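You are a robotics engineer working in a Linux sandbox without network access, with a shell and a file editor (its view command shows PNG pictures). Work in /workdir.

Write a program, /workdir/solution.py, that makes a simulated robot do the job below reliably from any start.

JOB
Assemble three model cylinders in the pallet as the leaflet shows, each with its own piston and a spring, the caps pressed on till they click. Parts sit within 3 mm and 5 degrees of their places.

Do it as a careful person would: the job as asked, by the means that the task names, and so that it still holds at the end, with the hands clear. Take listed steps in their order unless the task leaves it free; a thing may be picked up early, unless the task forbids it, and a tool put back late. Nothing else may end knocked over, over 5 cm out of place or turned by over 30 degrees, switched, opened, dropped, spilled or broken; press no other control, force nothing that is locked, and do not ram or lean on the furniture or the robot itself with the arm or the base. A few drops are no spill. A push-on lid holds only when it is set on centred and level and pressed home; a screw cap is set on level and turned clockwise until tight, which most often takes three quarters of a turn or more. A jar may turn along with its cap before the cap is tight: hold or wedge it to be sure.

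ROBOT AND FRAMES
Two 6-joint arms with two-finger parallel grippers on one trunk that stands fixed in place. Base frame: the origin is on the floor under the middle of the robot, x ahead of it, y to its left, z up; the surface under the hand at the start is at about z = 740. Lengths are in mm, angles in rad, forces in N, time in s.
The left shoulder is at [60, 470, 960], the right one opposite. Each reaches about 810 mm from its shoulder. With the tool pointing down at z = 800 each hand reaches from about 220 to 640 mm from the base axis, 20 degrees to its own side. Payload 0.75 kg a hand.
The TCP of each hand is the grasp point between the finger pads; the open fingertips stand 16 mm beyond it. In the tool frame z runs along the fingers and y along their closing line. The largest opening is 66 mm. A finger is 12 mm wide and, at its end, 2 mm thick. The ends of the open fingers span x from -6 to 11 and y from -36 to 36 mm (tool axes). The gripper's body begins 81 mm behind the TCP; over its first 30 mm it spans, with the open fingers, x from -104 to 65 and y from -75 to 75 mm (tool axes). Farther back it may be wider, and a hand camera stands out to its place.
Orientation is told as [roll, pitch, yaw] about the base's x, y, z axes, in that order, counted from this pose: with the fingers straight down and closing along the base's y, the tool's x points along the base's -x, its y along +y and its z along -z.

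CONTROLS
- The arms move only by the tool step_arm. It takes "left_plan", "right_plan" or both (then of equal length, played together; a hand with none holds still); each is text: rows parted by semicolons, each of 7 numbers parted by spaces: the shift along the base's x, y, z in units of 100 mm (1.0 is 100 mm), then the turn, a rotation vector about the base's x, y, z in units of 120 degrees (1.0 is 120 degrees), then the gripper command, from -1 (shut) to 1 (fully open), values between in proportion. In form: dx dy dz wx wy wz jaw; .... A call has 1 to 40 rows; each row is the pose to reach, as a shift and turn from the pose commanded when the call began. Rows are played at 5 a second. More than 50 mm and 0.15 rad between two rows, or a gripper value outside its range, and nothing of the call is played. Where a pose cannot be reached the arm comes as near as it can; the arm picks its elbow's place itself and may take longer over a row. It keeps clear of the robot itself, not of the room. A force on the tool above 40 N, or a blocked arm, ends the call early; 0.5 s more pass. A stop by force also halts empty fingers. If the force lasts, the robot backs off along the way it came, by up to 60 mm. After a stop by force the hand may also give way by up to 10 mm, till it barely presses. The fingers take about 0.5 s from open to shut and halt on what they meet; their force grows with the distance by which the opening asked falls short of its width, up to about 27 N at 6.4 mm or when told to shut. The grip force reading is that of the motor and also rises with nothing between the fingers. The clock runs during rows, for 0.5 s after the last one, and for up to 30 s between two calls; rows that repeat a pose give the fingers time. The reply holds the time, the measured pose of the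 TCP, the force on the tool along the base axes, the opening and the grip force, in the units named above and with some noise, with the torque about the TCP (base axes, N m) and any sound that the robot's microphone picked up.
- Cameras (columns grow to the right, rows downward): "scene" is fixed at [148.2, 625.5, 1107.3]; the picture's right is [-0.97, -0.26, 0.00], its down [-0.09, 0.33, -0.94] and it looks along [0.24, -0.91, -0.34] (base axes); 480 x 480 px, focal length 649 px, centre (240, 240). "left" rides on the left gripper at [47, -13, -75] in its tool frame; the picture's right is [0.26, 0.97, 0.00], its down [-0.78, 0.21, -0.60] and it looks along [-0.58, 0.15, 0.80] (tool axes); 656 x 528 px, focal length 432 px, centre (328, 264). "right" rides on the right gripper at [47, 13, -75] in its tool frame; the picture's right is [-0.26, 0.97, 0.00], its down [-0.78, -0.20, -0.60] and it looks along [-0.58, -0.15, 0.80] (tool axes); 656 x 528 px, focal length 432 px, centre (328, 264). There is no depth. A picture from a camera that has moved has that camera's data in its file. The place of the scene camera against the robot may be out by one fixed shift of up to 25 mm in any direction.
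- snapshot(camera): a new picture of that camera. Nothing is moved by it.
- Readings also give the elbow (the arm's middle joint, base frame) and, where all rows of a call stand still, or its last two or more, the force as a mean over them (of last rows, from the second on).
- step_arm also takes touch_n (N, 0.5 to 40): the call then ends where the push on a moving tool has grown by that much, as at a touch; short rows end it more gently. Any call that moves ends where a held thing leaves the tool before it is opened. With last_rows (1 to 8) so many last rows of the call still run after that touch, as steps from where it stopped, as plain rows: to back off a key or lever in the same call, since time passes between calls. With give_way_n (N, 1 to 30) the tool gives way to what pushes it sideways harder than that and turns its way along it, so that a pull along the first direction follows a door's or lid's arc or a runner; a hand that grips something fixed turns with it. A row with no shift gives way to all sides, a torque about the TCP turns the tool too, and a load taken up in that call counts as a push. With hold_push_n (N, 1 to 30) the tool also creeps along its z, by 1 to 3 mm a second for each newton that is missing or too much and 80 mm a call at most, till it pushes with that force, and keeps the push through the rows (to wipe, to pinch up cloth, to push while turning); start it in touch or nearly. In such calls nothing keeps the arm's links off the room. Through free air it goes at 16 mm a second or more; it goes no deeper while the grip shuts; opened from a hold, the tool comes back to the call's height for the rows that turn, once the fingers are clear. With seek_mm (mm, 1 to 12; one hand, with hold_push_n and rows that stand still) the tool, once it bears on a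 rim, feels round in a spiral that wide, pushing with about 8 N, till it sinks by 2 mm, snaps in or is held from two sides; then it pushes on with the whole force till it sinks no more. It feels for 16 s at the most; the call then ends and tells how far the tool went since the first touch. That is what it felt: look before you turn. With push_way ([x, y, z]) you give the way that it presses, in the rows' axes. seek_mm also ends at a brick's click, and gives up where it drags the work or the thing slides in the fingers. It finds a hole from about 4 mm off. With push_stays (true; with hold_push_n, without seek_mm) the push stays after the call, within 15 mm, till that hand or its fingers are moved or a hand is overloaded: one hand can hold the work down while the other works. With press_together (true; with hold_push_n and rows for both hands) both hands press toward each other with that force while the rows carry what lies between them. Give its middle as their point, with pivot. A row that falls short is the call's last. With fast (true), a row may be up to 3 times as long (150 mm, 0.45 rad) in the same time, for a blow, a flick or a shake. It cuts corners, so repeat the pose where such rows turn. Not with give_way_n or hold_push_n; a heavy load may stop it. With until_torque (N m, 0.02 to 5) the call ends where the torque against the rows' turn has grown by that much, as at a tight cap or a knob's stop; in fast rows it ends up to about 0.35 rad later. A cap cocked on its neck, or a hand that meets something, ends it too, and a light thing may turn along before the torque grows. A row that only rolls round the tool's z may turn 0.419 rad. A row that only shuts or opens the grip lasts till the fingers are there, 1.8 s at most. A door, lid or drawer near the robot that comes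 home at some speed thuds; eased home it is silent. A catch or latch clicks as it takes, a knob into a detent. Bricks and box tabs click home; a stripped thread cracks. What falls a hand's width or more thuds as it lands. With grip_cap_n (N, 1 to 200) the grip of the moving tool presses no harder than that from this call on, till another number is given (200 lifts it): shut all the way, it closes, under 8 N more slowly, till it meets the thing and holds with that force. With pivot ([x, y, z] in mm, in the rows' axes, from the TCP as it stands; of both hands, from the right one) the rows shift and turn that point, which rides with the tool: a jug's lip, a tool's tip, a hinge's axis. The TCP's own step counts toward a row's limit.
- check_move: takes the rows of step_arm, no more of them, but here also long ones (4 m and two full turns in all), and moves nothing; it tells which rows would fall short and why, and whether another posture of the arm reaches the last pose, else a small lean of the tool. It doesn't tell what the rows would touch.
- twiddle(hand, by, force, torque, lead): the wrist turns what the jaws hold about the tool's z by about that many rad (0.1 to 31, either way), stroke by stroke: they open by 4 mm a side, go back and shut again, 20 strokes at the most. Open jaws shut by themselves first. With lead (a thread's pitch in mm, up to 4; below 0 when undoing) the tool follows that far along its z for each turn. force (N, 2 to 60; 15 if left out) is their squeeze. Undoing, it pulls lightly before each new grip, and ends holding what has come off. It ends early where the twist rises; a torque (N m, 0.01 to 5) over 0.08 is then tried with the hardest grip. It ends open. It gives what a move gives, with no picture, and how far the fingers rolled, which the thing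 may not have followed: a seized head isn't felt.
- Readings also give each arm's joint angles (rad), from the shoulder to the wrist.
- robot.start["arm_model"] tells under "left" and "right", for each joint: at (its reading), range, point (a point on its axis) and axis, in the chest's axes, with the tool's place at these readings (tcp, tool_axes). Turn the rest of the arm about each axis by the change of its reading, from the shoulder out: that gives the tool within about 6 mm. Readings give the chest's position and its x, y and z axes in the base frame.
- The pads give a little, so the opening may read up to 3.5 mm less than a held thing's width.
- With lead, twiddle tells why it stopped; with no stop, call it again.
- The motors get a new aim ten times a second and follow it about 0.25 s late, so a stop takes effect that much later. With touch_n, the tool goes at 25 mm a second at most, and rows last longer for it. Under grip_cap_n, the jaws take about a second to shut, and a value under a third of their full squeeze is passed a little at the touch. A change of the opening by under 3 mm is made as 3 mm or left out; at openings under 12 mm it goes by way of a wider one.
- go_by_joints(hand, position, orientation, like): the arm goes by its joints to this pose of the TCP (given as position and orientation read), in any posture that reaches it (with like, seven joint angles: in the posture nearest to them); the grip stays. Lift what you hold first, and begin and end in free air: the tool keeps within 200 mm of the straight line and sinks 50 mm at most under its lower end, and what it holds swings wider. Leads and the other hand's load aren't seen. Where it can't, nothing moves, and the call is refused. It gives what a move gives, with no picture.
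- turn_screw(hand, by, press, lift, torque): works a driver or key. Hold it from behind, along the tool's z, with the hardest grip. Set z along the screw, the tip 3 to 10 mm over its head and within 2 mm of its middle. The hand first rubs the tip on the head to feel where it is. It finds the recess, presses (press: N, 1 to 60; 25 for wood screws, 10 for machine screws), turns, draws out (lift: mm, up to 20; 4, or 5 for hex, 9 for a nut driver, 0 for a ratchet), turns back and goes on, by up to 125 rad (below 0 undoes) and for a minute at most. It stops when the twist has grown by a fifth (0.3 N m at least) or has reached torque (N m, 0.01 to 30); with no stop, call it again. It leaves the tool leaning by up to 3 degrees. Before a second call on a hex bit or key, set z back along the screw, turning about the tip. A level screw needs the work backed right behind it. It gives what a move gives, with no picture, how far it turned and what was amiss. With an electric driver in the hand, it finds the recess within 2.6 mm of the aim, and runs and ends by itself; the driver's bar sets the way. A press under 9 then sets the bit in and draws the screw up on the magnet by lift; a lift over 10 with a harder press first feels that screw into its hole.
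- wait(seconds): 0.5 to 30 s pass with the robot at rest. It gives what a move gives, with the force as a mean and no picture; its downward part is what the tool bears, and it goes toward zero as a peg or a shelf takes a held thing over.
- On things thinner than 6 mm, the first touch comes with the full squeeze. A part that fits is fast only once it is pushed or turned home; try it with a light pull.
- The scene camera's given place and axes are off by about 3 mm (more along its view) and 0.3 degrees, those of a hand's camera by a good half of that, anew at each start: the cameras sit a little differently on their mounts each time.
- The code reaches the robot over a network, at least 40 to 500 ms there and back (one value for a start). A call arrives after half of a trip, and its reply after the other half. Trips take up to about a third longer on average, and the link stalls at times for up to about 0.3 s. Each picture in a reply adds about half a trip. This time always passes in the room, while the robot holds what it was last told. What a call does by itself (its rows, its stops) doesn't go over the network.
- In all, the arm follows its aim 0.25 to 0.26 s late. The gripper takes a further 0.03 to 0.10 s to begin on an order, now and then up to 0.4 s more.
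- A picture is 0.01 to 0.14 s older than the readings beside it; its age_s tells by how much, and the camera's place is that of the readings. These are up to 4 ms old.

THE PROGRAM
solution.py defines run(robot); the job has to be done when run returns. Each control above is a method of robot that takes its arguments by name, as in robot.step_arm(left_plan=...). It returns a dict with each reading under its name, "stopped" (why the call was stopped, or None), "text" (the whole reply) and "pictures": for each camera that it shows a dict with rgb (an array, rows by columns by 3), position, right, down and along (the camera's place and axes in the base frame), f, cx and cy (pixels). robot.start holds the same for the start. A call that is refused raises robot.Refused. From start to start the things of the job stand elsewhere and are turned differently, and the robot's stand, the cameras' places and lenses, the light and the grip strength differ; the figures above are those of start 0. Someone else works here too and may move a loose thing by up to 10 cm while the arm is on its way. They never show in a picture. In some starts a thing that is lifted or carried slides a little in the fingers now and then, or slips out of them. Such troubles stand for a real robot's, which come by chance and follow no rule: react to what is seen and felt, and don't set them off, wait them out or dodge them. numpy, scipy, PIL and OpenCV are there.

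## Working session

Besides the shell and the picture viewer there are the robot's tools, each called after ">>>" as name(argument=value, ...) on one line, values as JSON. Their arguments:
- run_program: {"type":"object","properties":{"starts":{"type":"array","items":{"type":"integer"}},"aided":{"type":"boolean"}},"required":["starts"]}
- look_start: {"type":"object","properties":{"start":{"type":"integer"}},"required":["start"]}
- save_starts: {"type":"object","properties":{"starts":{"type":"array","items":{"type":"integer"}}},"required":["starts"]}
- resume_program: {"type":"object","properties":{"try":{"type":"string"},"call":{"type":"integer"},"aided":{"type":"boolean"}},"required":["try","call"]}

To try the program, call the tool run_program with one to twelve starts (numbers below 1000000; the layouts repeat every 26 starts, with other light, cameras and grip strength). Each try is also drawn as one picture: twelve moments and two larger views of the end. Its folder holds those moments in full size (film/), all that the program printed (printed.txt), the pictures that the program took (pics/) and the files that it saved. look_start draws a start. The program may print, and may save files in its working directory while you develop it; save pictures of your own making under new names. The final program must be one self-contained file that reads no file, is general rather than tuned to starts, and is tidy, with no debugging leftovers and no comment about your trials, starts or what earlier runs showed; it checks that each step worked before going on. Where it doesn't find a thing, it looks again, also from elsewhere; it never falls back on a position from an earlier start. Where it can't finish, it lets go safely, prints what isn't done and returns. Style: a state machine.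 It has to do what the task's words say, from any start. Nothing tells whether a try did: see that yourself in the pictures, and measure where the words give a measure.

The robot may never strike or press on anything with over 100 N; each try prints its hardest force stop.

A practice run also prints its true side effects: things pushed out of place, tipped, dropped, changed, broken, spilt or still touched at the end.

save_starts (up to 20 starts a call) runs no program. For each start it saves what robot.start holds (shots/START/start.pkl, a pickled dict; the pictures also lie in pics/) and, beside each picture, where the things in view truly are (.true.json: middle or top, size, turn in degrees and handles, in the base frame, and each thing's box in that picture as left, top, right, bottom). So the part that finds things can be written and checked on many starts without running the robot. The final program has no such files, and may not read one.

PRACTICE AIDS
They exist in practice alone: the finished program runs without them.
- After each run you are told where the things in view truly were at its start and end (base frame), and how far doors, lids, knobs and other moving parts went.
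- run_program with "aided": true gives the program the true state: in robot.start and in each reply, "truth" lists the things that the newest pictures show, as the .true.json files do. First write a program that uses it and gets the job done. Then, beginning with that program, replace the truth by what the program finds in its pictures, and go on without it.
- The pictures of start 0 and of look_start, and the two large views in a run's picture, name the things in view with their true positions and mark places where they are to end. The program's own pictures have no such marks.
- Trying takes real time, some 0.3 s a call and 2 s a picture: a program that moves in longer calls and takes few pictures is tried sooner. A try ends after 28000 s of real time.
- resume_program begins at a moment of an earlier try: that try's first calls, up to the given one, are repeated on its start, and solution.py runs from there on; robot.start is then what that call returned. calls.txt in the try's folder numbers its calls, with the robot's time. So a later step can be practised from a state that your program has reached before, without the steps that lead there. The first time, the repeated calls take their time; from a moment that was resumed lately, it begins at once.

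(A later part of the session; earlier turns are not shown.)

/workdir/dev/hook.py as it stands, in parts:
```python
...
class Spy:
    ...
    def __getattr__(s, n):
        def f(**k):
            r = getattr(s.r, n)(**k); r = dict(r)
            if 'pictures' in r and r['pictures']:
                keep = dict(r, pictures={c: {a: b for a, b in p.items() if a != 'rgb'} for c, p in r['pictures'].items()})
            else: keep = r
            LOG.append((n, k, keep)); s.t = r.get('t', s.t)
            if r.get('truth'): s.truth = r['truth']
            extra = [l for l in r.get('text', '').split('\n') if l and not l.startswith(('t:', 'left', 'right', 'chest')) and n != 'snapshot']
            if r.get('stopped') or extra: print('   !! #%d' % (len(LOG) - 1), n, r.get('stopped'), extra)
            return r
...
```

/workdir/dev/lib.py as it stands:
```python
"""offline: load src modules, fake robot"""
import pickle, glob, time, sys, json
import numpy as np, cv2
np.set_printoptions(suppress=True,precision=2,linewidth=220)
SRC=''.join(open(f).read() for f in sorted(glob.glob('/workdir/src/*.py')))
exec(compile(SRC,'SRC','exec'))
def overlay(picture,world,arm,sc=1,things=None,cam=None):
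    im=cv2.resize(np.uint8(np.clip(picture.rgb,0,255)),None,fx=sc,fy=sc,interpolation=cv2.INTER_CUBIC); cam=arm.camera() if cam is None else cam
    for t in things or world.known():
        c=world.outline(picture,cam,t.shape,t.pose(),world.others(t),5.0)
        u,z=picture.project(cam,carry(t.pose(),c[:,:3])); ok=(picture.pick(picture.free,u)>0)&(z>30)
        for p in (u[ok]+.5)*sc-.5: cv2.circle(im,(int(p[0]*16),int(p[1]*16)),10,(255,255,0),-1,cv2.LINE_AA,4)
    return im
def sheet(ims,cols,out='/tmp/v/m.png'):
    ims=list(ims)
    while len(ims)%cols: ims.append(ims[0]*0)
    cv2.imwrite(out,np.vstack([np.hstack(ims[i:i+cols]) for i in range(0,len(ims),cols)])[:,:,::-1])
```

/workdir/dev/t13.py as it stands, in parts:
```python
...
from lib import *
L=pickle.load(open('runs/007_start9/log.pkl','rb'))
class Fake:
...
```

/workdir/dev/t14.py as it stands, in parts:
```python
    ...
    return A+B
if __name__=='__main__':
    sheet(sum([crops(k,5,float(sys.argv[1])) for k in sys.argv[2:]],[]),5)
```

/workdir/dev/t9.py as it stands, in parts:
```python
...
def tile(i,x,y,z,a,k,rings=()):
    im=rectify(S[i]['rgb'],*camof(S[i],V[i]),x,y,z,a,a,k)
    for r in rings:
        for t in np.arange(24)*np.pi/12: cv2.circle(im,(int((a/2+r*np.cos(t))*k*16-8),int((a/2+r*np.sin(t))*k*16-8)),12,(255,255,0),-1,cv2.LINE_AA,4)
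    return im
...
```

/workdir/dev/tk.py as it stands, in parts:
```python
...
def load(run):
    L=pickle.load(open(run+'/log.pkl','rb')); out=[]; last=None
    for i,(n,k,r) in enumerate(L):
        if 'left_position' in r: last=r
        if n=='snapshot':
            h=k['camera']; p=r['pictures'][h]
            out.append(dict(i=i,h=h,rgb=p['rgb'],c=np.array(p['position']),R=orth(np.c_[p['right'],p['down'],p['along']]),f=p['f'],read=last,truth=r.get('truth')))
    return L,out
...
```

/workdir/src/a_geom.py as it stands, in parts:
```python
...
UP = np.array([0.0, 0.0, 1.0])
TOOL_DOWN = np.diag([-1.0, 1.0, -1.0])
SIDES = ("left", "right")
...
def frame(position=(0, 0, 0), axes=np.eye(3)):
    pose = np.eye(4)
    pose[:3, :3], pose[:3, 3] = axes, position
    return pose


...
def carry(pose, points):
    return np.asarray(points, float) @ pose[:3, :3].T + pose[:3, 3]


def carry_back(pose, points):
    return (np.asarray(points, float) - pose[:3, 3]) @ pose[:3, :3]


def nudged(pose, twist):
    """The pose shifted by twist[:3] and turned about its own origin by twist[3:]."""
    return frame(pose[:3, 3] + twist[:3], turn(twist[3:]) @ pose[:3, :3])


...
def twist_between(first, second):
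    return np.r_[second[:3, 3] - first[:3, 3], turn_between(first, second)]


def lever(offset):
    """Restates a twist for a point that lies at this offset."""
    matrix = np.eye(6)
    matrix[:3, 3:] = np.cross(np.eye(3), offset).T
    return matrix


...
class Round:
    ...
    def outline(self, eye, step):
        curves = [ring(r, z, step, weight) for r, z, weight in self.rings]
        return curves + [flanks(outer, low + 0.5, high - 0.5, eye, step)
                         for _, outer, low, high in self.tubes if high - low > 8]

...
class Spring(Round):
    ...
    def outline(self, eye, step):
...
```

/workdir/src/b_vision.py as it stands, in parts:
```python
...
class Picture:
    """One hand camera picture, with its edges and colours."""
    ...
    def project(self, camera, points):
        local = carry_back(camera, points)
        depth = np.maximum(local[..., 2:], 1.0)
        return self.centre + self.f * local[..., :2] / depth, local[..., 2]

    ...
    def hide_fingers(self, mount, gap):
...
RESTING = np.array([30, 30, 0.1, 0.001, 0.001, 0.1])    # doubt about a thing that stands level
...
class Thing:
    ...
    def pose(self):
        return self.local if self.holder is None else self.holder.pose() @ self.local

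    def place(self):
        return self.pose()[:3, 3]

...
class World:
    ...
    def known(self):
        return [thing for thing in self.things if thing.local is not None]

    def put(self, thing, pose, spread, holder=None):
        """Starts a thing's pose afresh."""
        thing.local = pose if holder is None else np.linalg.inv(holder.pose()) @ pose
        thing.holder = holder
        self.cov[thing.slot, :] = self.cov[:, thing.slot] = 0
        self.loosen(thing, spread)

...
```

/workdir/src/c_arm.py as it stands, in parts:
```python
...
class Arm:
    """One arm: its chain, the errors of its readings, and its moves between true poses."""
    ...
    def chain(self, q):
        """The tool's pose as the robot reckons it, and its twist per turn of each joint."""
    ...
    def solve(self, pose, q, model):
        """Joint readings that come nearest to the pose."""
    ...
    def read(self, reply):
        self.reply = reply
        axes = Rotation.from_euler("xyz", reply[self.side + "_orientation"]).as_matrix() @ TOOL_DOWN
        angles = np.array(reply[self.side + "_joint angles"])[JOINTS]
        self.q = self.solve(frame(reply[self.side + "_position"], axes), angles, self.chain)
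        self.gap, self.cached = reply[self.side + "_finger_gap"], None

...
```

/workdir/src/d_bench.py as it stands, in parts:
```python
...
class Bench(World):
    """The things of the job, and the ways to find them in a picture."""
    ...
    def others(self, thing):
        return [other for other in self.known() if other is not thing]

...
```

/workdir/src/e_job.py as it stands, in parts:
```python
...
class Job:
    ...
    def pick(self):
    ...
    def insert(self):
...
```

View /workdir/runs/008_start9/film.png

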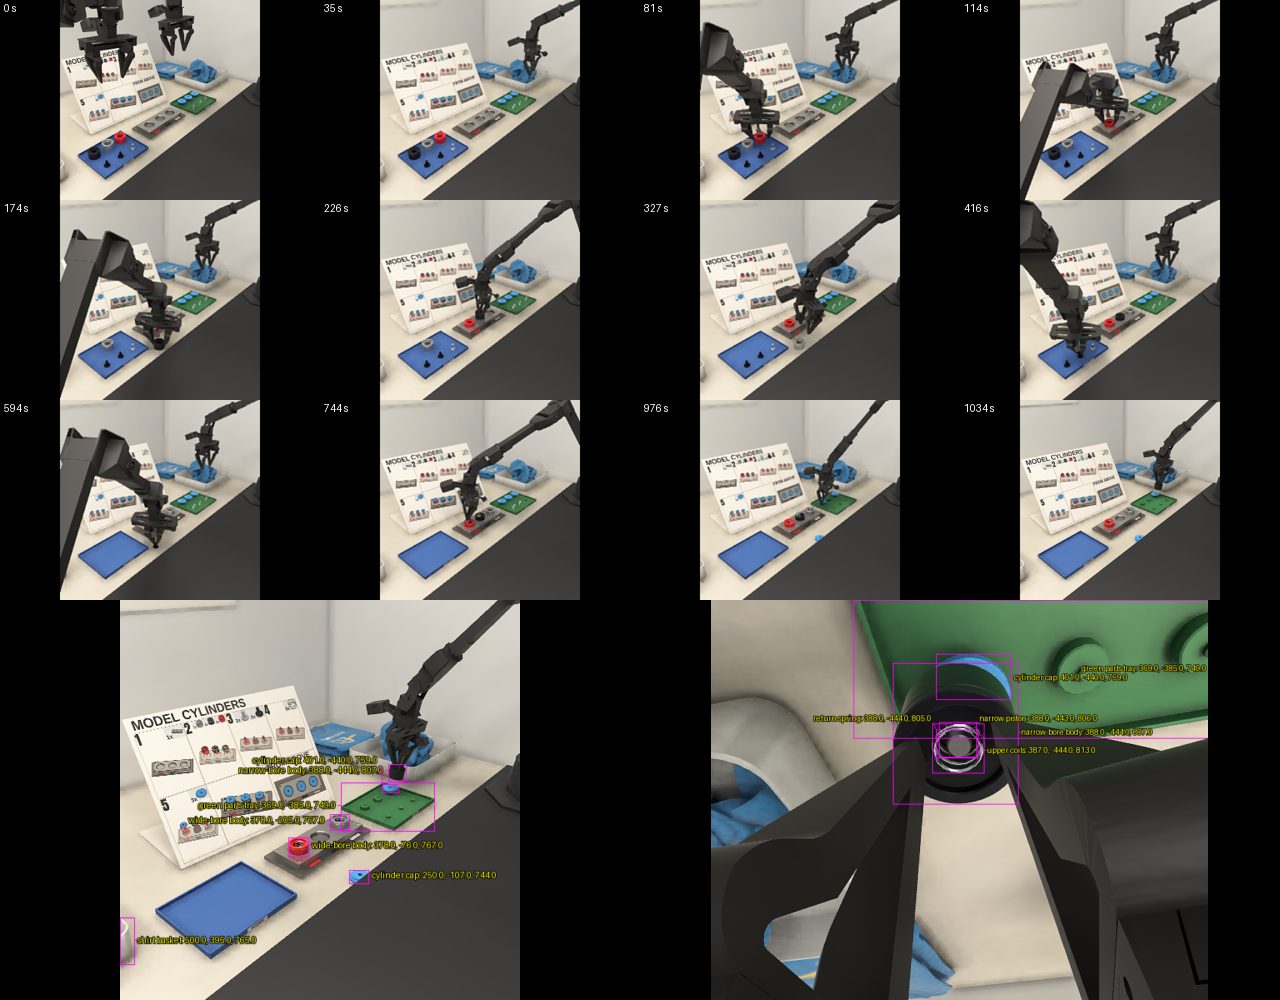

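```bash
cd /workdir && cat > dev/show.py <<'E'
"""show.py run cols half px idx... : crops round the current part (or whole picture if half=0); idx may end in r for raw"""
import sys; sys.path.insert(0,'/workdir/dev')
from lib import *
class Run:
    def __init__(s,name):
        s.dir=glob.glob('/workdir/runs/%s*'%name)[0]; s.L=pickle.load(open(s.dir+'/log.pkl','rb')); s.looks={k['i']:k for k in pickle.load(open(s.dir+'/looks.pkl','rb'))}
        s.files=sorted(glob.glob(s.dir+'/pics/*.png')); s.files=[f for f in s.files if not f.split('/')[-1].startswith('000_')]
        s.files.sort(key=lambda f:int(f.split('/')[-1].split('_')[0]))
        s.snaps=[i for i,c in enumerate(s.L) if c[0]=='snapshot']; s.files=s.files[-len(s.snaps):]
    def rgb(s,i): return cv2.imread(s.files[s.snaps.index(i)])[:,:,::-1].copy()
    def shot(s,i): return dict(list(s.L[i][2]['pictures'].values())[0],rgb=s.rgb(i))
    def setup(s,i):
        k=s.looks[i]; b=Bench(); pic=Picture(s.shot(i)); pic.hide_fingers(k['mount'],k['gap'])
        for t in b.things:
            if t.name in k['poses']: b.put(t,k['poses'][t.name],RESTING)
        return k,b,pic
    def crop(s,i,half,px,raw=False,name=None,gamma=1.0):
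        k,b,pic=s.setup(i); cam=k['cam']; N={t.name:t for t in b.things}
        if half:
            t=N[name or k['part']]; c=t.place()+UP*t.shape.height/2; d=carry_back(cam,c)[2]; u=pic.project(cam,c)[0]; z=px/(2*half*pic.f/d); M=np.array([[z,0,px/2-z*u[0]],[0,z,px/2-z*u[1]]]); size=(px,px)
        else: z=px/656; M=np.array([[z,0,0],[0,z,0]]); size=(px,int(528*z))
        im=cv2.warpAffine(np.uint8(255*(s.rgb(i)/255)**gamma),M,size,flags=cv2.INTER_CUBIC)
        for t in [] if raw else b.known():
            cv=b.outline(pic,cam,t.shape,t.pose(),b.others(t),4.0); u,zz=pic.project(cam,carry(t.pose(),cv[:,:3])); u=u[(pic.pick(pic.free,u)>0)&(zz>20)]
            for p in u@M[:,:2].T+M[:,2]: cv2.circle(im,(int(p[0]*16),int(p[1]*16)),12,(255,255,0) if t.name==k['part'] else (0,255,0),-1,cv2.LINE_AA,4)
        cv2.putText(im,'%d %s'%(i,k['state']),(3,14),0,.45,(255,0,255)); return im
if __name__=='__main__':
    r=Run(sys.argv[1]); sheet([r.crop(int(a.rstrip('r')),float(sys.argv[3]),int(sys.argv[4]),a.endswith('r'),gamma=.8) for a in sys.argv[5:]],int(sys.argv[2]))
E
sed -n '/^approach #310/,$p' runs/008_start9/printed.txt | cut -c1-175 | head -32; python3 dev/show.py 008 4 36 320 315r 320r 323r 326r 320 323 326 328r
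```

```text
approach #310 t=882 right lean 10 spot None
   look #312 r n4 gap 65.9 err[ 3.  -1.4  1.7] part s0.94 a0.83 host s-1.00 a-1.00 d[-0.2 -0.   0.  -0.  -0. ]
pick #312 t=886 
   look #315 r n3 gap 51.8 err[ 0.2 -0.9 -0. ] part s0.90 a0.84 host s-1.00 a-1.00 d[-0.1  0.   0.  -0.  -0. ]
   look #320 r n3 gap 38.9 err[0.3 0.9 0.3] part s0.72 a0.69 host s-1.00 a-1.00 d[-0.9 -0.1 -0.4 -1.6 -0.6] off[  26.1 -309.3    0.2] slant 1.7
bring #321 t=915 
   look #323 r n5 gap 38.9 err[-1.7 -4.6 -7. ] part s0.71 a0.70 host s0.44 a0.36 d[ 0.1  0.1 -0.1 -0.3  0.2] off[ 1.4 -2.5 46.2] slant 0.6
align #323 t=921 
   look #326 r n4 gap 38.9 err[ 0.9 -1.2 -1.6] part s0.45 a0.30 host s0.35 a0.50 d[ 0.1  0.  -0.1 -0.   0.1] off[ 0.8 -1.3 31.5] slant 0.4
   look #328 r n3 gap 38.9 err[-0.7 -0.7 -1.2] part s0.44 a0.28 host s0.31 a0.56 d[ 0.   0.  -0.1 -0.   0.1] off[-0.8 -0.8 31.8] slant 0.2
   look #330 r n4 gap 38.9 err[ 0.5  0.4 -0.9] part s0.43 a0.26 host s0.35 a0.42 d[ 0.   0.  -0.1 -0.   0.1] off[ 0.3  0.3 32.1] slant 0.3
insert #330 t=940 
   look #332 r n3 gap 38.9 err[0.5 0.6 7.8] part s0.39 a0.22 host s0.30 a-1.00 d[ 0.  0. -0. -0.  0.] off[ 0.6  0.7 26.8] slant 0.5
press #332 t=946 
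release #332 t=946 
   look #336 r n4 gap 65.9 err[-0.5 -0.4 -4.8] part s0.00 a-1.00 host s0.00 a-1.00 d[0. 0. 0. 0. 0.]
choose #336 t=952 
plan #336 t=952 cap of the black cylinder
approach #336 t=952 right lean 10 spot None
   look #338 r n3 gap 65.9 err[1.1 0.9 1.9] part s0.94 a0.72 host s-1.00 a-1.00 d[-0.2 -0.   0.   0.  -0. ]
pick #338 t=958 
   look #341 r n1 gap 51.8 err[-0.8 -0.6 -0.8] part s0.89 a0.94 host s-1.00 a-1.00 d[-0.1 -0.   0.   0.  -0. ]
   look #346 r n1 gap 38.5 err[-0.5  1.   0.1] part s0.82 a0.91 host s-1.00 a-1.00 d[ 0.3 -0.3 -0.6  1.1 -0.6] off[  24.5 -190.9    0.1] slant 1.4
bring #347 t=986 
   look #349 r n4 gap 38.5 err[-4.  -1.2 -4.4] part s0.73 a0.89 host s0.41 a0.29 d[ 0.   0.   0.  -0.   0.2] off[ 0.9  3.2 48.6] slant 1.0
align #349 t=990 
   look #352 r n3 gap 38.5 err[0.4 1.7 0.8] part s0.73 a0.40 host s0.29 a-1.00 d[ 0.   0.  -0.1 -0.   0. ] off[ 0.5  1.7 33.9] slant 0.2
   look #354 r n3 gap 38.5 err[0.2 0.8 0. ] part s0.64 a0.38 host s0.28 a-1.00 d[ 0.  0. -0.  0.  0.] off[ 0.2  0.9 33. ] slant 0.1
   look #356 r n2 gap 38.5 err[ 0.4  0.8 -0.2] part s0.61 a0.31 host s0.26 a-1.00 d[ 0.  0. -0.  0. -0.] off[ 0.4  0.8 32.8] slant 0.2
insert #356 t=1009 
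   look #358 r n3 gap 4.0 err[ 0.2 -2.5 -1.7] part s0.19 a-1.00 host s0.50 a0.39 d[0. 0. 0. 0. 0.] off[ 1.6  0.3 17.3] slant 0.6
press #358 t=1015 
```

View /tmp/v/m.png

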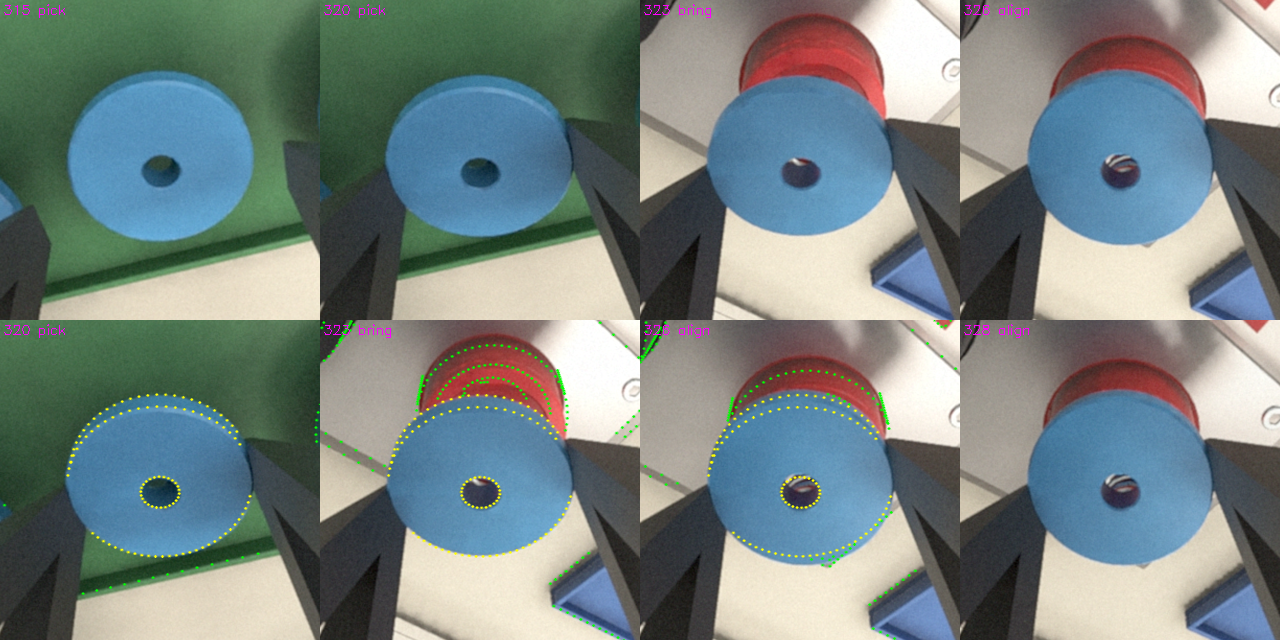

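```bash
cd /workdir && cat > dev/t15.py <<'E'
import sys; sys.path.insert(0,'dev')
from show import *
def table(name):
    r=Run(name); L=r.L
    class Fake: start=dict(L[0][2])
    b=Bench(); arms={s:Arm(s,Fake,b) for s in SIDES}; cmd={s:frame(L[0][2][s+'_position'],TOOL_DOWN) for s in SIDES}; rows=[]
    for i,(n,k,rep) in enumerate(L):
        if n!='step_arm': continue
        for s in SIDES:
            if s+'_plan' in k:
                v=np.array(k[s+'_plan'].split(';')[-1].split(),float); cmd[s]=nudged(cmd[s],v[:6]*np.r_[[100]*3,[np.radians(120)]*3])
                a=arms[s]; a.read(rep); qc=a.solve(cmd[s],a.q,a.chain)
                rows.append(dict(i=i,side=s,kind=rep.get('kind'),q=a.q,e=qc-a.q,gap=a.gap,ff=rep[s+'_finger_force'],J=a.chain(a.q)[1],pose=a.chain(a.q)[0],f=rep[s+'_force'],m=rep[s+'_moment'],cmd=cmd[s]))
    return rows,arms
if __name__=='__main__':
    rows,arms=table(sys.argv[1])
    for s in SIDES:
        for x in [x for x in rows if x['kind']=='settle' and x['side']==s][::2]:
            print(x['i'],s[0],x['q'].round(2),(x['e']*1000).round(1),x['gap'],twist_between(x['pose'],x['cmd'])[:3].round(1),x['f'])
E
python3 dev/t15.py 008
```

```text
25 l [0.86 0.7  1.46 0.04 0.74 0.08] [ -1.3  -3.9  -3.5   8.5 -21.1  -4.5] 51.8 [ 3.7 -4.8  4.3] [0.7, 0.5, -1.3]
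29 l [0.86 0.73 1.46 0.05 0.71 0.07] [ -0.1  -0.1  -8.    0.6 -23.7   2.1] 51.8 [ 5.  -5.6  3.7] [-2.0, 2.5, 0.8]
47 l [0.7  0.51 1.77 0.06 0.68 0.07] [ -0.8   2.2  -5.7   7.9 -19.6  -3. ] 51.8 [ 4.1 -4.   1.3] [0.0, -0.3, -0.4]
51 l [0.7  0.58 1.76 0.05 0.64 0.07] [ -0.6  -1.6  -4.    7.2 -22.1  -6.4] 51.8 [ 4.6 -4.3  2.6] [0.2, -0.9, -1.2]
94 l [0.78 0.63 1.57 0.07 0.79 0.06] [  0.1  -2.7  -7.3   1.4 -20.4  -1.1] 51.8 [ 5.  -5.1  4.1] [0.6, -0.6, 0.2]
104 l [1.12 0.77 1.36 0.08 0.86 0.04] [ -0.1  -5.5  -4.9  -0.8 -16.    1.6] 38.9 [ 2.8 -5.2  4.9] [1.0, -1.8, -1.0]
150 l [1.01 1.02 0.79 0.07 1.09 0.06] [ -0.1 -14.   -3.1   2.3 -16.7  -2.9] 6.5 [ 3.1 -5.3 10.8] [3.4, -4.4, -0.7]
154 l [1.02 1.   0.79 0.08 1.1  0.05] [ -2.3 -15.9  -1.1   1.  -13.5  -0.1] 6.5 [ 3.9 -3.7 11.2] [1.9, -3.0, 0.4]
196 l [0.81 0.46 1.98 0.05 0.53 0.08] [  0.3   8.1  -7.7  -0.2 -21.1   0.3] 20.2 [ 4.1 -4.2 -0.9] [0.4, 0.6, 0.1]
204 l [1.1  0.77 1.39 0.06 0.85 0.06] [  0.7  -6.9  -6.1   8.7 -22.2  -8.6] 6.5 [ 2.2 -7.7  6.1] [0.4, -1.5, -0.5]
69 r [1.12 0.63 1.6  0.   0.71 0.03] [  3.3  -4.9  -6.8   1.5 -18.6   5. ] 51.8 [1.4 7.2 5.1] [-0.1, -1.5, 0.0]
80 r [0.8  0.51 1.79 0.01 0.65 0.02] [  1.6  -4.7  -4.3   1.5 -13.3   5.4] 38.5 [2.9 4.2 3.9] [1.5, 1.7, -0.6]
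115 r [1.11 0.63 1.6  0.   0.71 0.03] [  1.3  -6.8  -5.9   1.4 -15.3   3.2] 51.5 [2.1 6.1 5.7] [0.5, 1.1, -1.0]
125 r [0.7  0.39 1.98 0.02 0.57 0.02] [ -0.3   1.3  -4.1  -3.4 -16.9   9.2] 38.9 [4.  2.7 1.2] [0.6, 1.5, 0.2]
129 r [0.69 0.4  1.98 0.02 0.57 0.01] [ -0.2   1.   -3.9  -0.9 -22.1   4.3] 38.9 [4.6 3.5 1.4] [-0.9, -0.2, -0.2]
169 r [1.08 0.94 1.05 0.01 0.95 0.02] [  2.1 -10.3  -5.8   0.5 -11.5   4.8] 19.8 [1.7 5.9 8.5] [0.2, 0.4, 0.7]
177 r [0.8  0.45 1.82 0.01 0.65 0.03] [  2.3  -0.2  -5.1   3.1 -18.4   3.7] 6.5 [2.9 5.  2.4] [0.9, 1.7, -0.4]
181 r [0.8  0.46 1.81 0.   0.65 0.03] [  1.2  -4.2  -3.    6.7 -20.    1.9] 6.5 [3.  5.  3.7] [0.5, 0.7, -0.2]
218 r [1.11 0.71 1.54 0.01 0.69 0.02] [ -0.   -6.3  -6.6   1.2 -11.3   7.9] 19.8 [2.5 5.4 5.6] [0.6, 1.0, 0.2]
227 r [0.69 0.37 1.98 0.01 0.6  0.02] [ -0.9  -2.7  -2.8   8.3 -20.6   0.7] 6.5 [4.  3.9 2.7] [1.0, 0.1, -0.4]
240 r [ 0.2   0.14  2.48 -0.3   0.39  1.19] [ -0.3  14.1  -3.9 -22.1 -26.9  29.1] 28.1 [ 4.9  0.9 -2.4] [0.7, 0.6, -0.2]
244 r [ 0.19  0.21  2.48 -0.37  0.33  1.26] [ -1.3  17.1  -4.2 -29.5 -27.8  32.8] 28.1 [ 4.4  0.8 -3.3] [-0.2, -0.2, -0.5]
253 r [ 0.88  0.61  1.54  0.05  0.82 -0.01] [ -1.8  -5.9  -4.    0.5 -16.9   1. ] 14.8 [4.3 3.7 4.8] [-0.1, 1.1, 0.1]
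266 r [ 0.39  0.15  2.44 -0.28  0.42  1.16] [ -0.7  15.7  -1.9 -24.8 -26.9  34.2] 27.7 [ 3.8  0.9 -3.3] [0.5, 0.5, -1.8]
270 r [ 0.38  0.23  2.45 -0.37  0.34  1.25] [  0.2  17.8  -5.2 -29.7 -20.9  32.5] 27.7 [ 3.5  1.1 -3.6] [0.2, 1.5, -1.2]
279 r [ 0.79  0.48  1.77  0.04  0.69 -0.01] [ -0.8  -4.2   0.3  -1.5 -18.2   6.1] 14.8 [3.3 2.4 2.6] [0.9, 0.9, 0.4]
292 r [ 0.5   0.18  2.41 -0.13  0.36  0.46] [ -2.   13.8  -2.8   4.4 -25.2   0.7] 27.7 [ 3.2  2.1 -2.7] [2.0, 0.0, -0.4]
296 r [ 0.5   0.25  2.41 -0.16  0.29  0.49] [ -3.   15.3  -6.2 -14.2 -24.8  13.7] 27.7 [ 4.8  1.5 -2.6] [-0.8, 0.6, -0.3]
314 r [ 0.26  0.29  2.24 -0.09  0.42  0.4 ] [ -0.6   7.1  -3.7  -5.8 -24.2   5. ] 51.8 [ 5.   1.1 -0.8] [0.6, -0.1, 0.1]
318 r [ 0.27  0.33  2.25 -0.12  0.36  0.44] [ -4.1  10.2  -2.1  -6.2 -25.5   3.8] 51.8 [ 4.2 -0.2 -2.1] [1.3, 0.3, -1.7]
327 r [ 0.91  0.6   1.58 -0.04  0.76  0.07] [ -0.6   3.6  -4.2   0.6 -15.6   4.4] 38.9 [2.6 3.1 0. ] [-1.2, -0.9, 2.7]
340 r [0.38 0.32 2.19 0.01 0.43 0.01] [ -3.6   6.   -5.7   7.5 -20.5   3. ] 51.8 [ 5.4  1.3 -0.1] [1.3, 0.7, -0.9]
344 r [0.38 0.36 2.19 0.01 0.39 0.03] [ -2.1   5.8  -2.5  12.1 -20.5  -6. ] 51.8 [ 3.7  1.6 -0.7] [1.0, 0.7, -0.6]
353 r [ 0.79  0.47  1.82  0.07  0.66 -0.03] [ -2.6   3.8   4.2   1.8 -20.4   0.6] 38.5 [ 2.1  0.5 -2. ] [-0.6, 0.8, 4.4]
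```

```bash
cd /workdir && cat > dev/t16.py <<'E'
import sys; sys.path.insert(0,'dev')
from t15 import *
def feats(x):
    J=x['J']; R=x['pose'][:3,:3]
    lev=lambda v:(lever(R@np.array(v,float))@J)[2]
    w=lev([0,0,-200]); t=lev([0,0,0])-w; u=lev([100,0,-200])-w
    return w/500,t/200,u/100
for name in sys.argv[1:]:
    rows,arms=table(name)
    for s in SIDES:
        X=[x for x in rows if x['kind']=='settle' and x['side']==s and abs(x['f'][2])<2.2]
        F=np.array([feats(x) for x in X]); E=np.array([x['e'] for x in X])*1000
        for j in range(6):
            A=np.c_[np.ones(len(X)),F[:,:,j]]; c=np.linalg.solve(A.T@A+np.diag([.001,.001,.02,.02]),A.T@E[:,j])
            print(name,s,j,len(X),c.round(1),'res %.1f'%(E[:,j]-A@c).std(),'mean feat',A.mean(0).round(2),'sd',A.std(0).round(2))
E
python3 dev/t16.py 008
```

```text
008 left 0 19 [-0.2  0.   0.   0. ] res 1.1 mean feat [1. 0. 0. 0.] sd [0. 0. 0. 0.]
008 left 1 19 [ 45.5  53.9 -11.8  -0. ] res 1.6 mean feat [ 1.   -0.95 -0.2   0.97] sd [0.   0.13 0.04 0.01]
008 left 2 19 [-8.4 -9.3 -8.8 -2.2] res 2.4 mean feat [ 1.   -0.49 -0.2   0.97] sd [0.   0.06 0.04 0.01]
008 left 3 19 [ 2.8  0.1 -9.8  5.2] res 3.1 mean feat [1.   0.   0.04 0.08] sd [0.   0.   0.02 0.  ]
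008 left 4 19 [-19.    0.   -0.8  -2. ] res 4.1 mean feat [ 1.    0.   -0.19  0.98] sd [0.   0.   0.04 0.01]
008 left 5 19 [-1.9 -0.  -0.   2.1] res 3.0 mean feat [ 1.    0.   -0.    0.06] sd [0.   0.   0.   0.01]
008 right 0 42 [-0.7  0.   0.   0. ] res 1.9 mean feat [1. 0. 0. 0.] sd [0. 0. 0. 0.]
008 right 1 42 [ 45.6  44.5  -8.7 -12.4] res 1.8 mean feat [ 1.   -0.77 -0.19  0.92] sd [0.   0.17 0.02 0.13]
008 right 2 42 [-2.   7.1  4.8  2. ] res 2.0 mean feat [ 1.   -0.41 -0.19  0.92] sd [0.   0.08 0.02 0.13]
008 right 3 42 [  3.3  -0.1   0.6 -79.3] res 4.6 mean feat [ 1.    0.   -0.    0.09] sd [0.   0.   0.02 0.12]
008 right 4 42 [-30.1  -0.2  12.5  13.7] res 3.9 mean feat [ 1.    0.   -0.18  0.87] sd [0.   0.   0.03 0.22]
008 right 5 42 [  6.5   0.   -0.1 130.4] res 10.4 mean feat [ 1.   -0.   -0.    0.02] sd [0.   0.   0.   0.01]
```

```bash
cd /workdir && cat > dev/t16.py <<'E'
import sys; sys.path.insert(0,'dev')
from t15 import *
def design(x):
    J=x['J']; R=x['pose'][:3,:3]
    lev=lambda v:(lever(R@np.array(v,float))@J)[2]
    w=lev([0,0,-200]); t=lev([0,0,0])-w; u=lev([100,0,-200])-w
    I=np.eye(6); cols=[I[1]*w[1]/500,I[1]*(w[1]-w[2])/300,I[1]*t[1]/200,I[2]*w[2]/300,I[2]*t[2]/200,I[3]*t[3]/200,I[4]*t[4]/200,I[3]*u[3]/100,I[4]*u[4]/100,I[5]*u[5]/100]
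    off=np.linalg.solve(J,np.block([[np.eye(3),np.zeros((3,3))],[np.zeros((3,3)),R/1000]]))*1000
    return np.c_[np.array(cols).T,off]
for name in sys.argv[1:]:
    rows,arms=table(name)
    for s in SIDES:
        X=[x for x in rows if x['kind']=='settle' and x['side']==s and abs(x['f'][2])<2.2]
        A=np.vstack([design(x) for x in X]); E=np.hstack([x['e'] for x in X])*1000; W=np.tile(1/np.array([1.2,1.6,2,3,3,3]),len(X))
        pr=1/np.r_[50,10,10,20,10,15,15,8,8,8,20,20,20,3,3,3]
        H=(A*W[:,None]).T@(A*W[:,None])+np.diag(pr**2); c=np.linalg.solve(H,A.T@(W*W*E)); r=(E-A@c).reshape(-1,6)
        print(name,s,len(X),c.round(1),'\n   sd',np.sqrt(np.diag(np.linalg.inv(H))).round(1),'\n   res',r.std(0).round(1),'xyz',np.std([x['J'][:3]@v/1000 for x,v in zip(X,r)],0).round(2))
        a=arms[s]; a.read(Run(name).L[0][2]); p,J=a.chain(a.q); x=dict(J=J,pose=p); e=design(x)[:,:10]@c[:10]; print('   initial sag twist',(J@e/1000*[1,1,1,1e3,1e3,1e3]).round(1),'reading',Run(name).L[0][2][s+'_orientation'])
E
python3 dev/t16.py 008
```

```text
008 left 19 [ 23.1   4.4 -14.    8.4  -0.5   4.2   5.2   6.    2.    0.2   0.1  -0.1  -9.5   0.3  -0.3  -0.6] 
   sd [ 8.   9.   7.1  2.6  7.8 13.4 10.7  7.5  3.3  7.8  0.4  0.4  0.6  0.6  2.3  1. ] 
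   res [1.1 1.5 2.3 3.3 3.3 3.2] xyz [0.51 0.7  0.67]
   initial sag twist [ -1.   -0.2  13.1 -27.2 -15.1  -0.2] reading [0.019, 0.014, -0.002]
008 right 42 [ 18.7   2.   -4.9  13.2   4.6  -7.7 -10.2  -3.6   0.3   2.   -0.4  -0.6  -7.1  -0.7  -0.5   6. ] 
   sd [ 5.4  6.2  7.   2.4  6.9 13.8 12.9  4.3  2.7  7.9  0.2  0.1  0.2  0.2  0.4  0.7] 
   res [1.7 1.5 1.8 3.8 2.4 4.3] xyz [0.78 0.77 0.69]
   initial sag twist [  1.    0.4  10.4  20.8 -20.7  -0.1] reading [-0.016, 0.014, 0.005]
```

```bash
cd /workdir && cat > /tmp/e.py <<'E'
import sys; sys.path.insert(0,'dev')
from show import *
r=Run('008')
A=[(31,27),(128,30),(136,30),(145,16)]; B=[(155,22),(220,16),(246,17),(254,22)]
ims=[]
for S in (A,B):
    ims+=[r.crop(i,h,340,True,gamma=.75) for i,h in S]+[r.crop(i,h,340,False,gamma=.75) for i,h in S]
sheet(ims,4)
E
python3 /tmp/e.py
```

```text
(no output)
```

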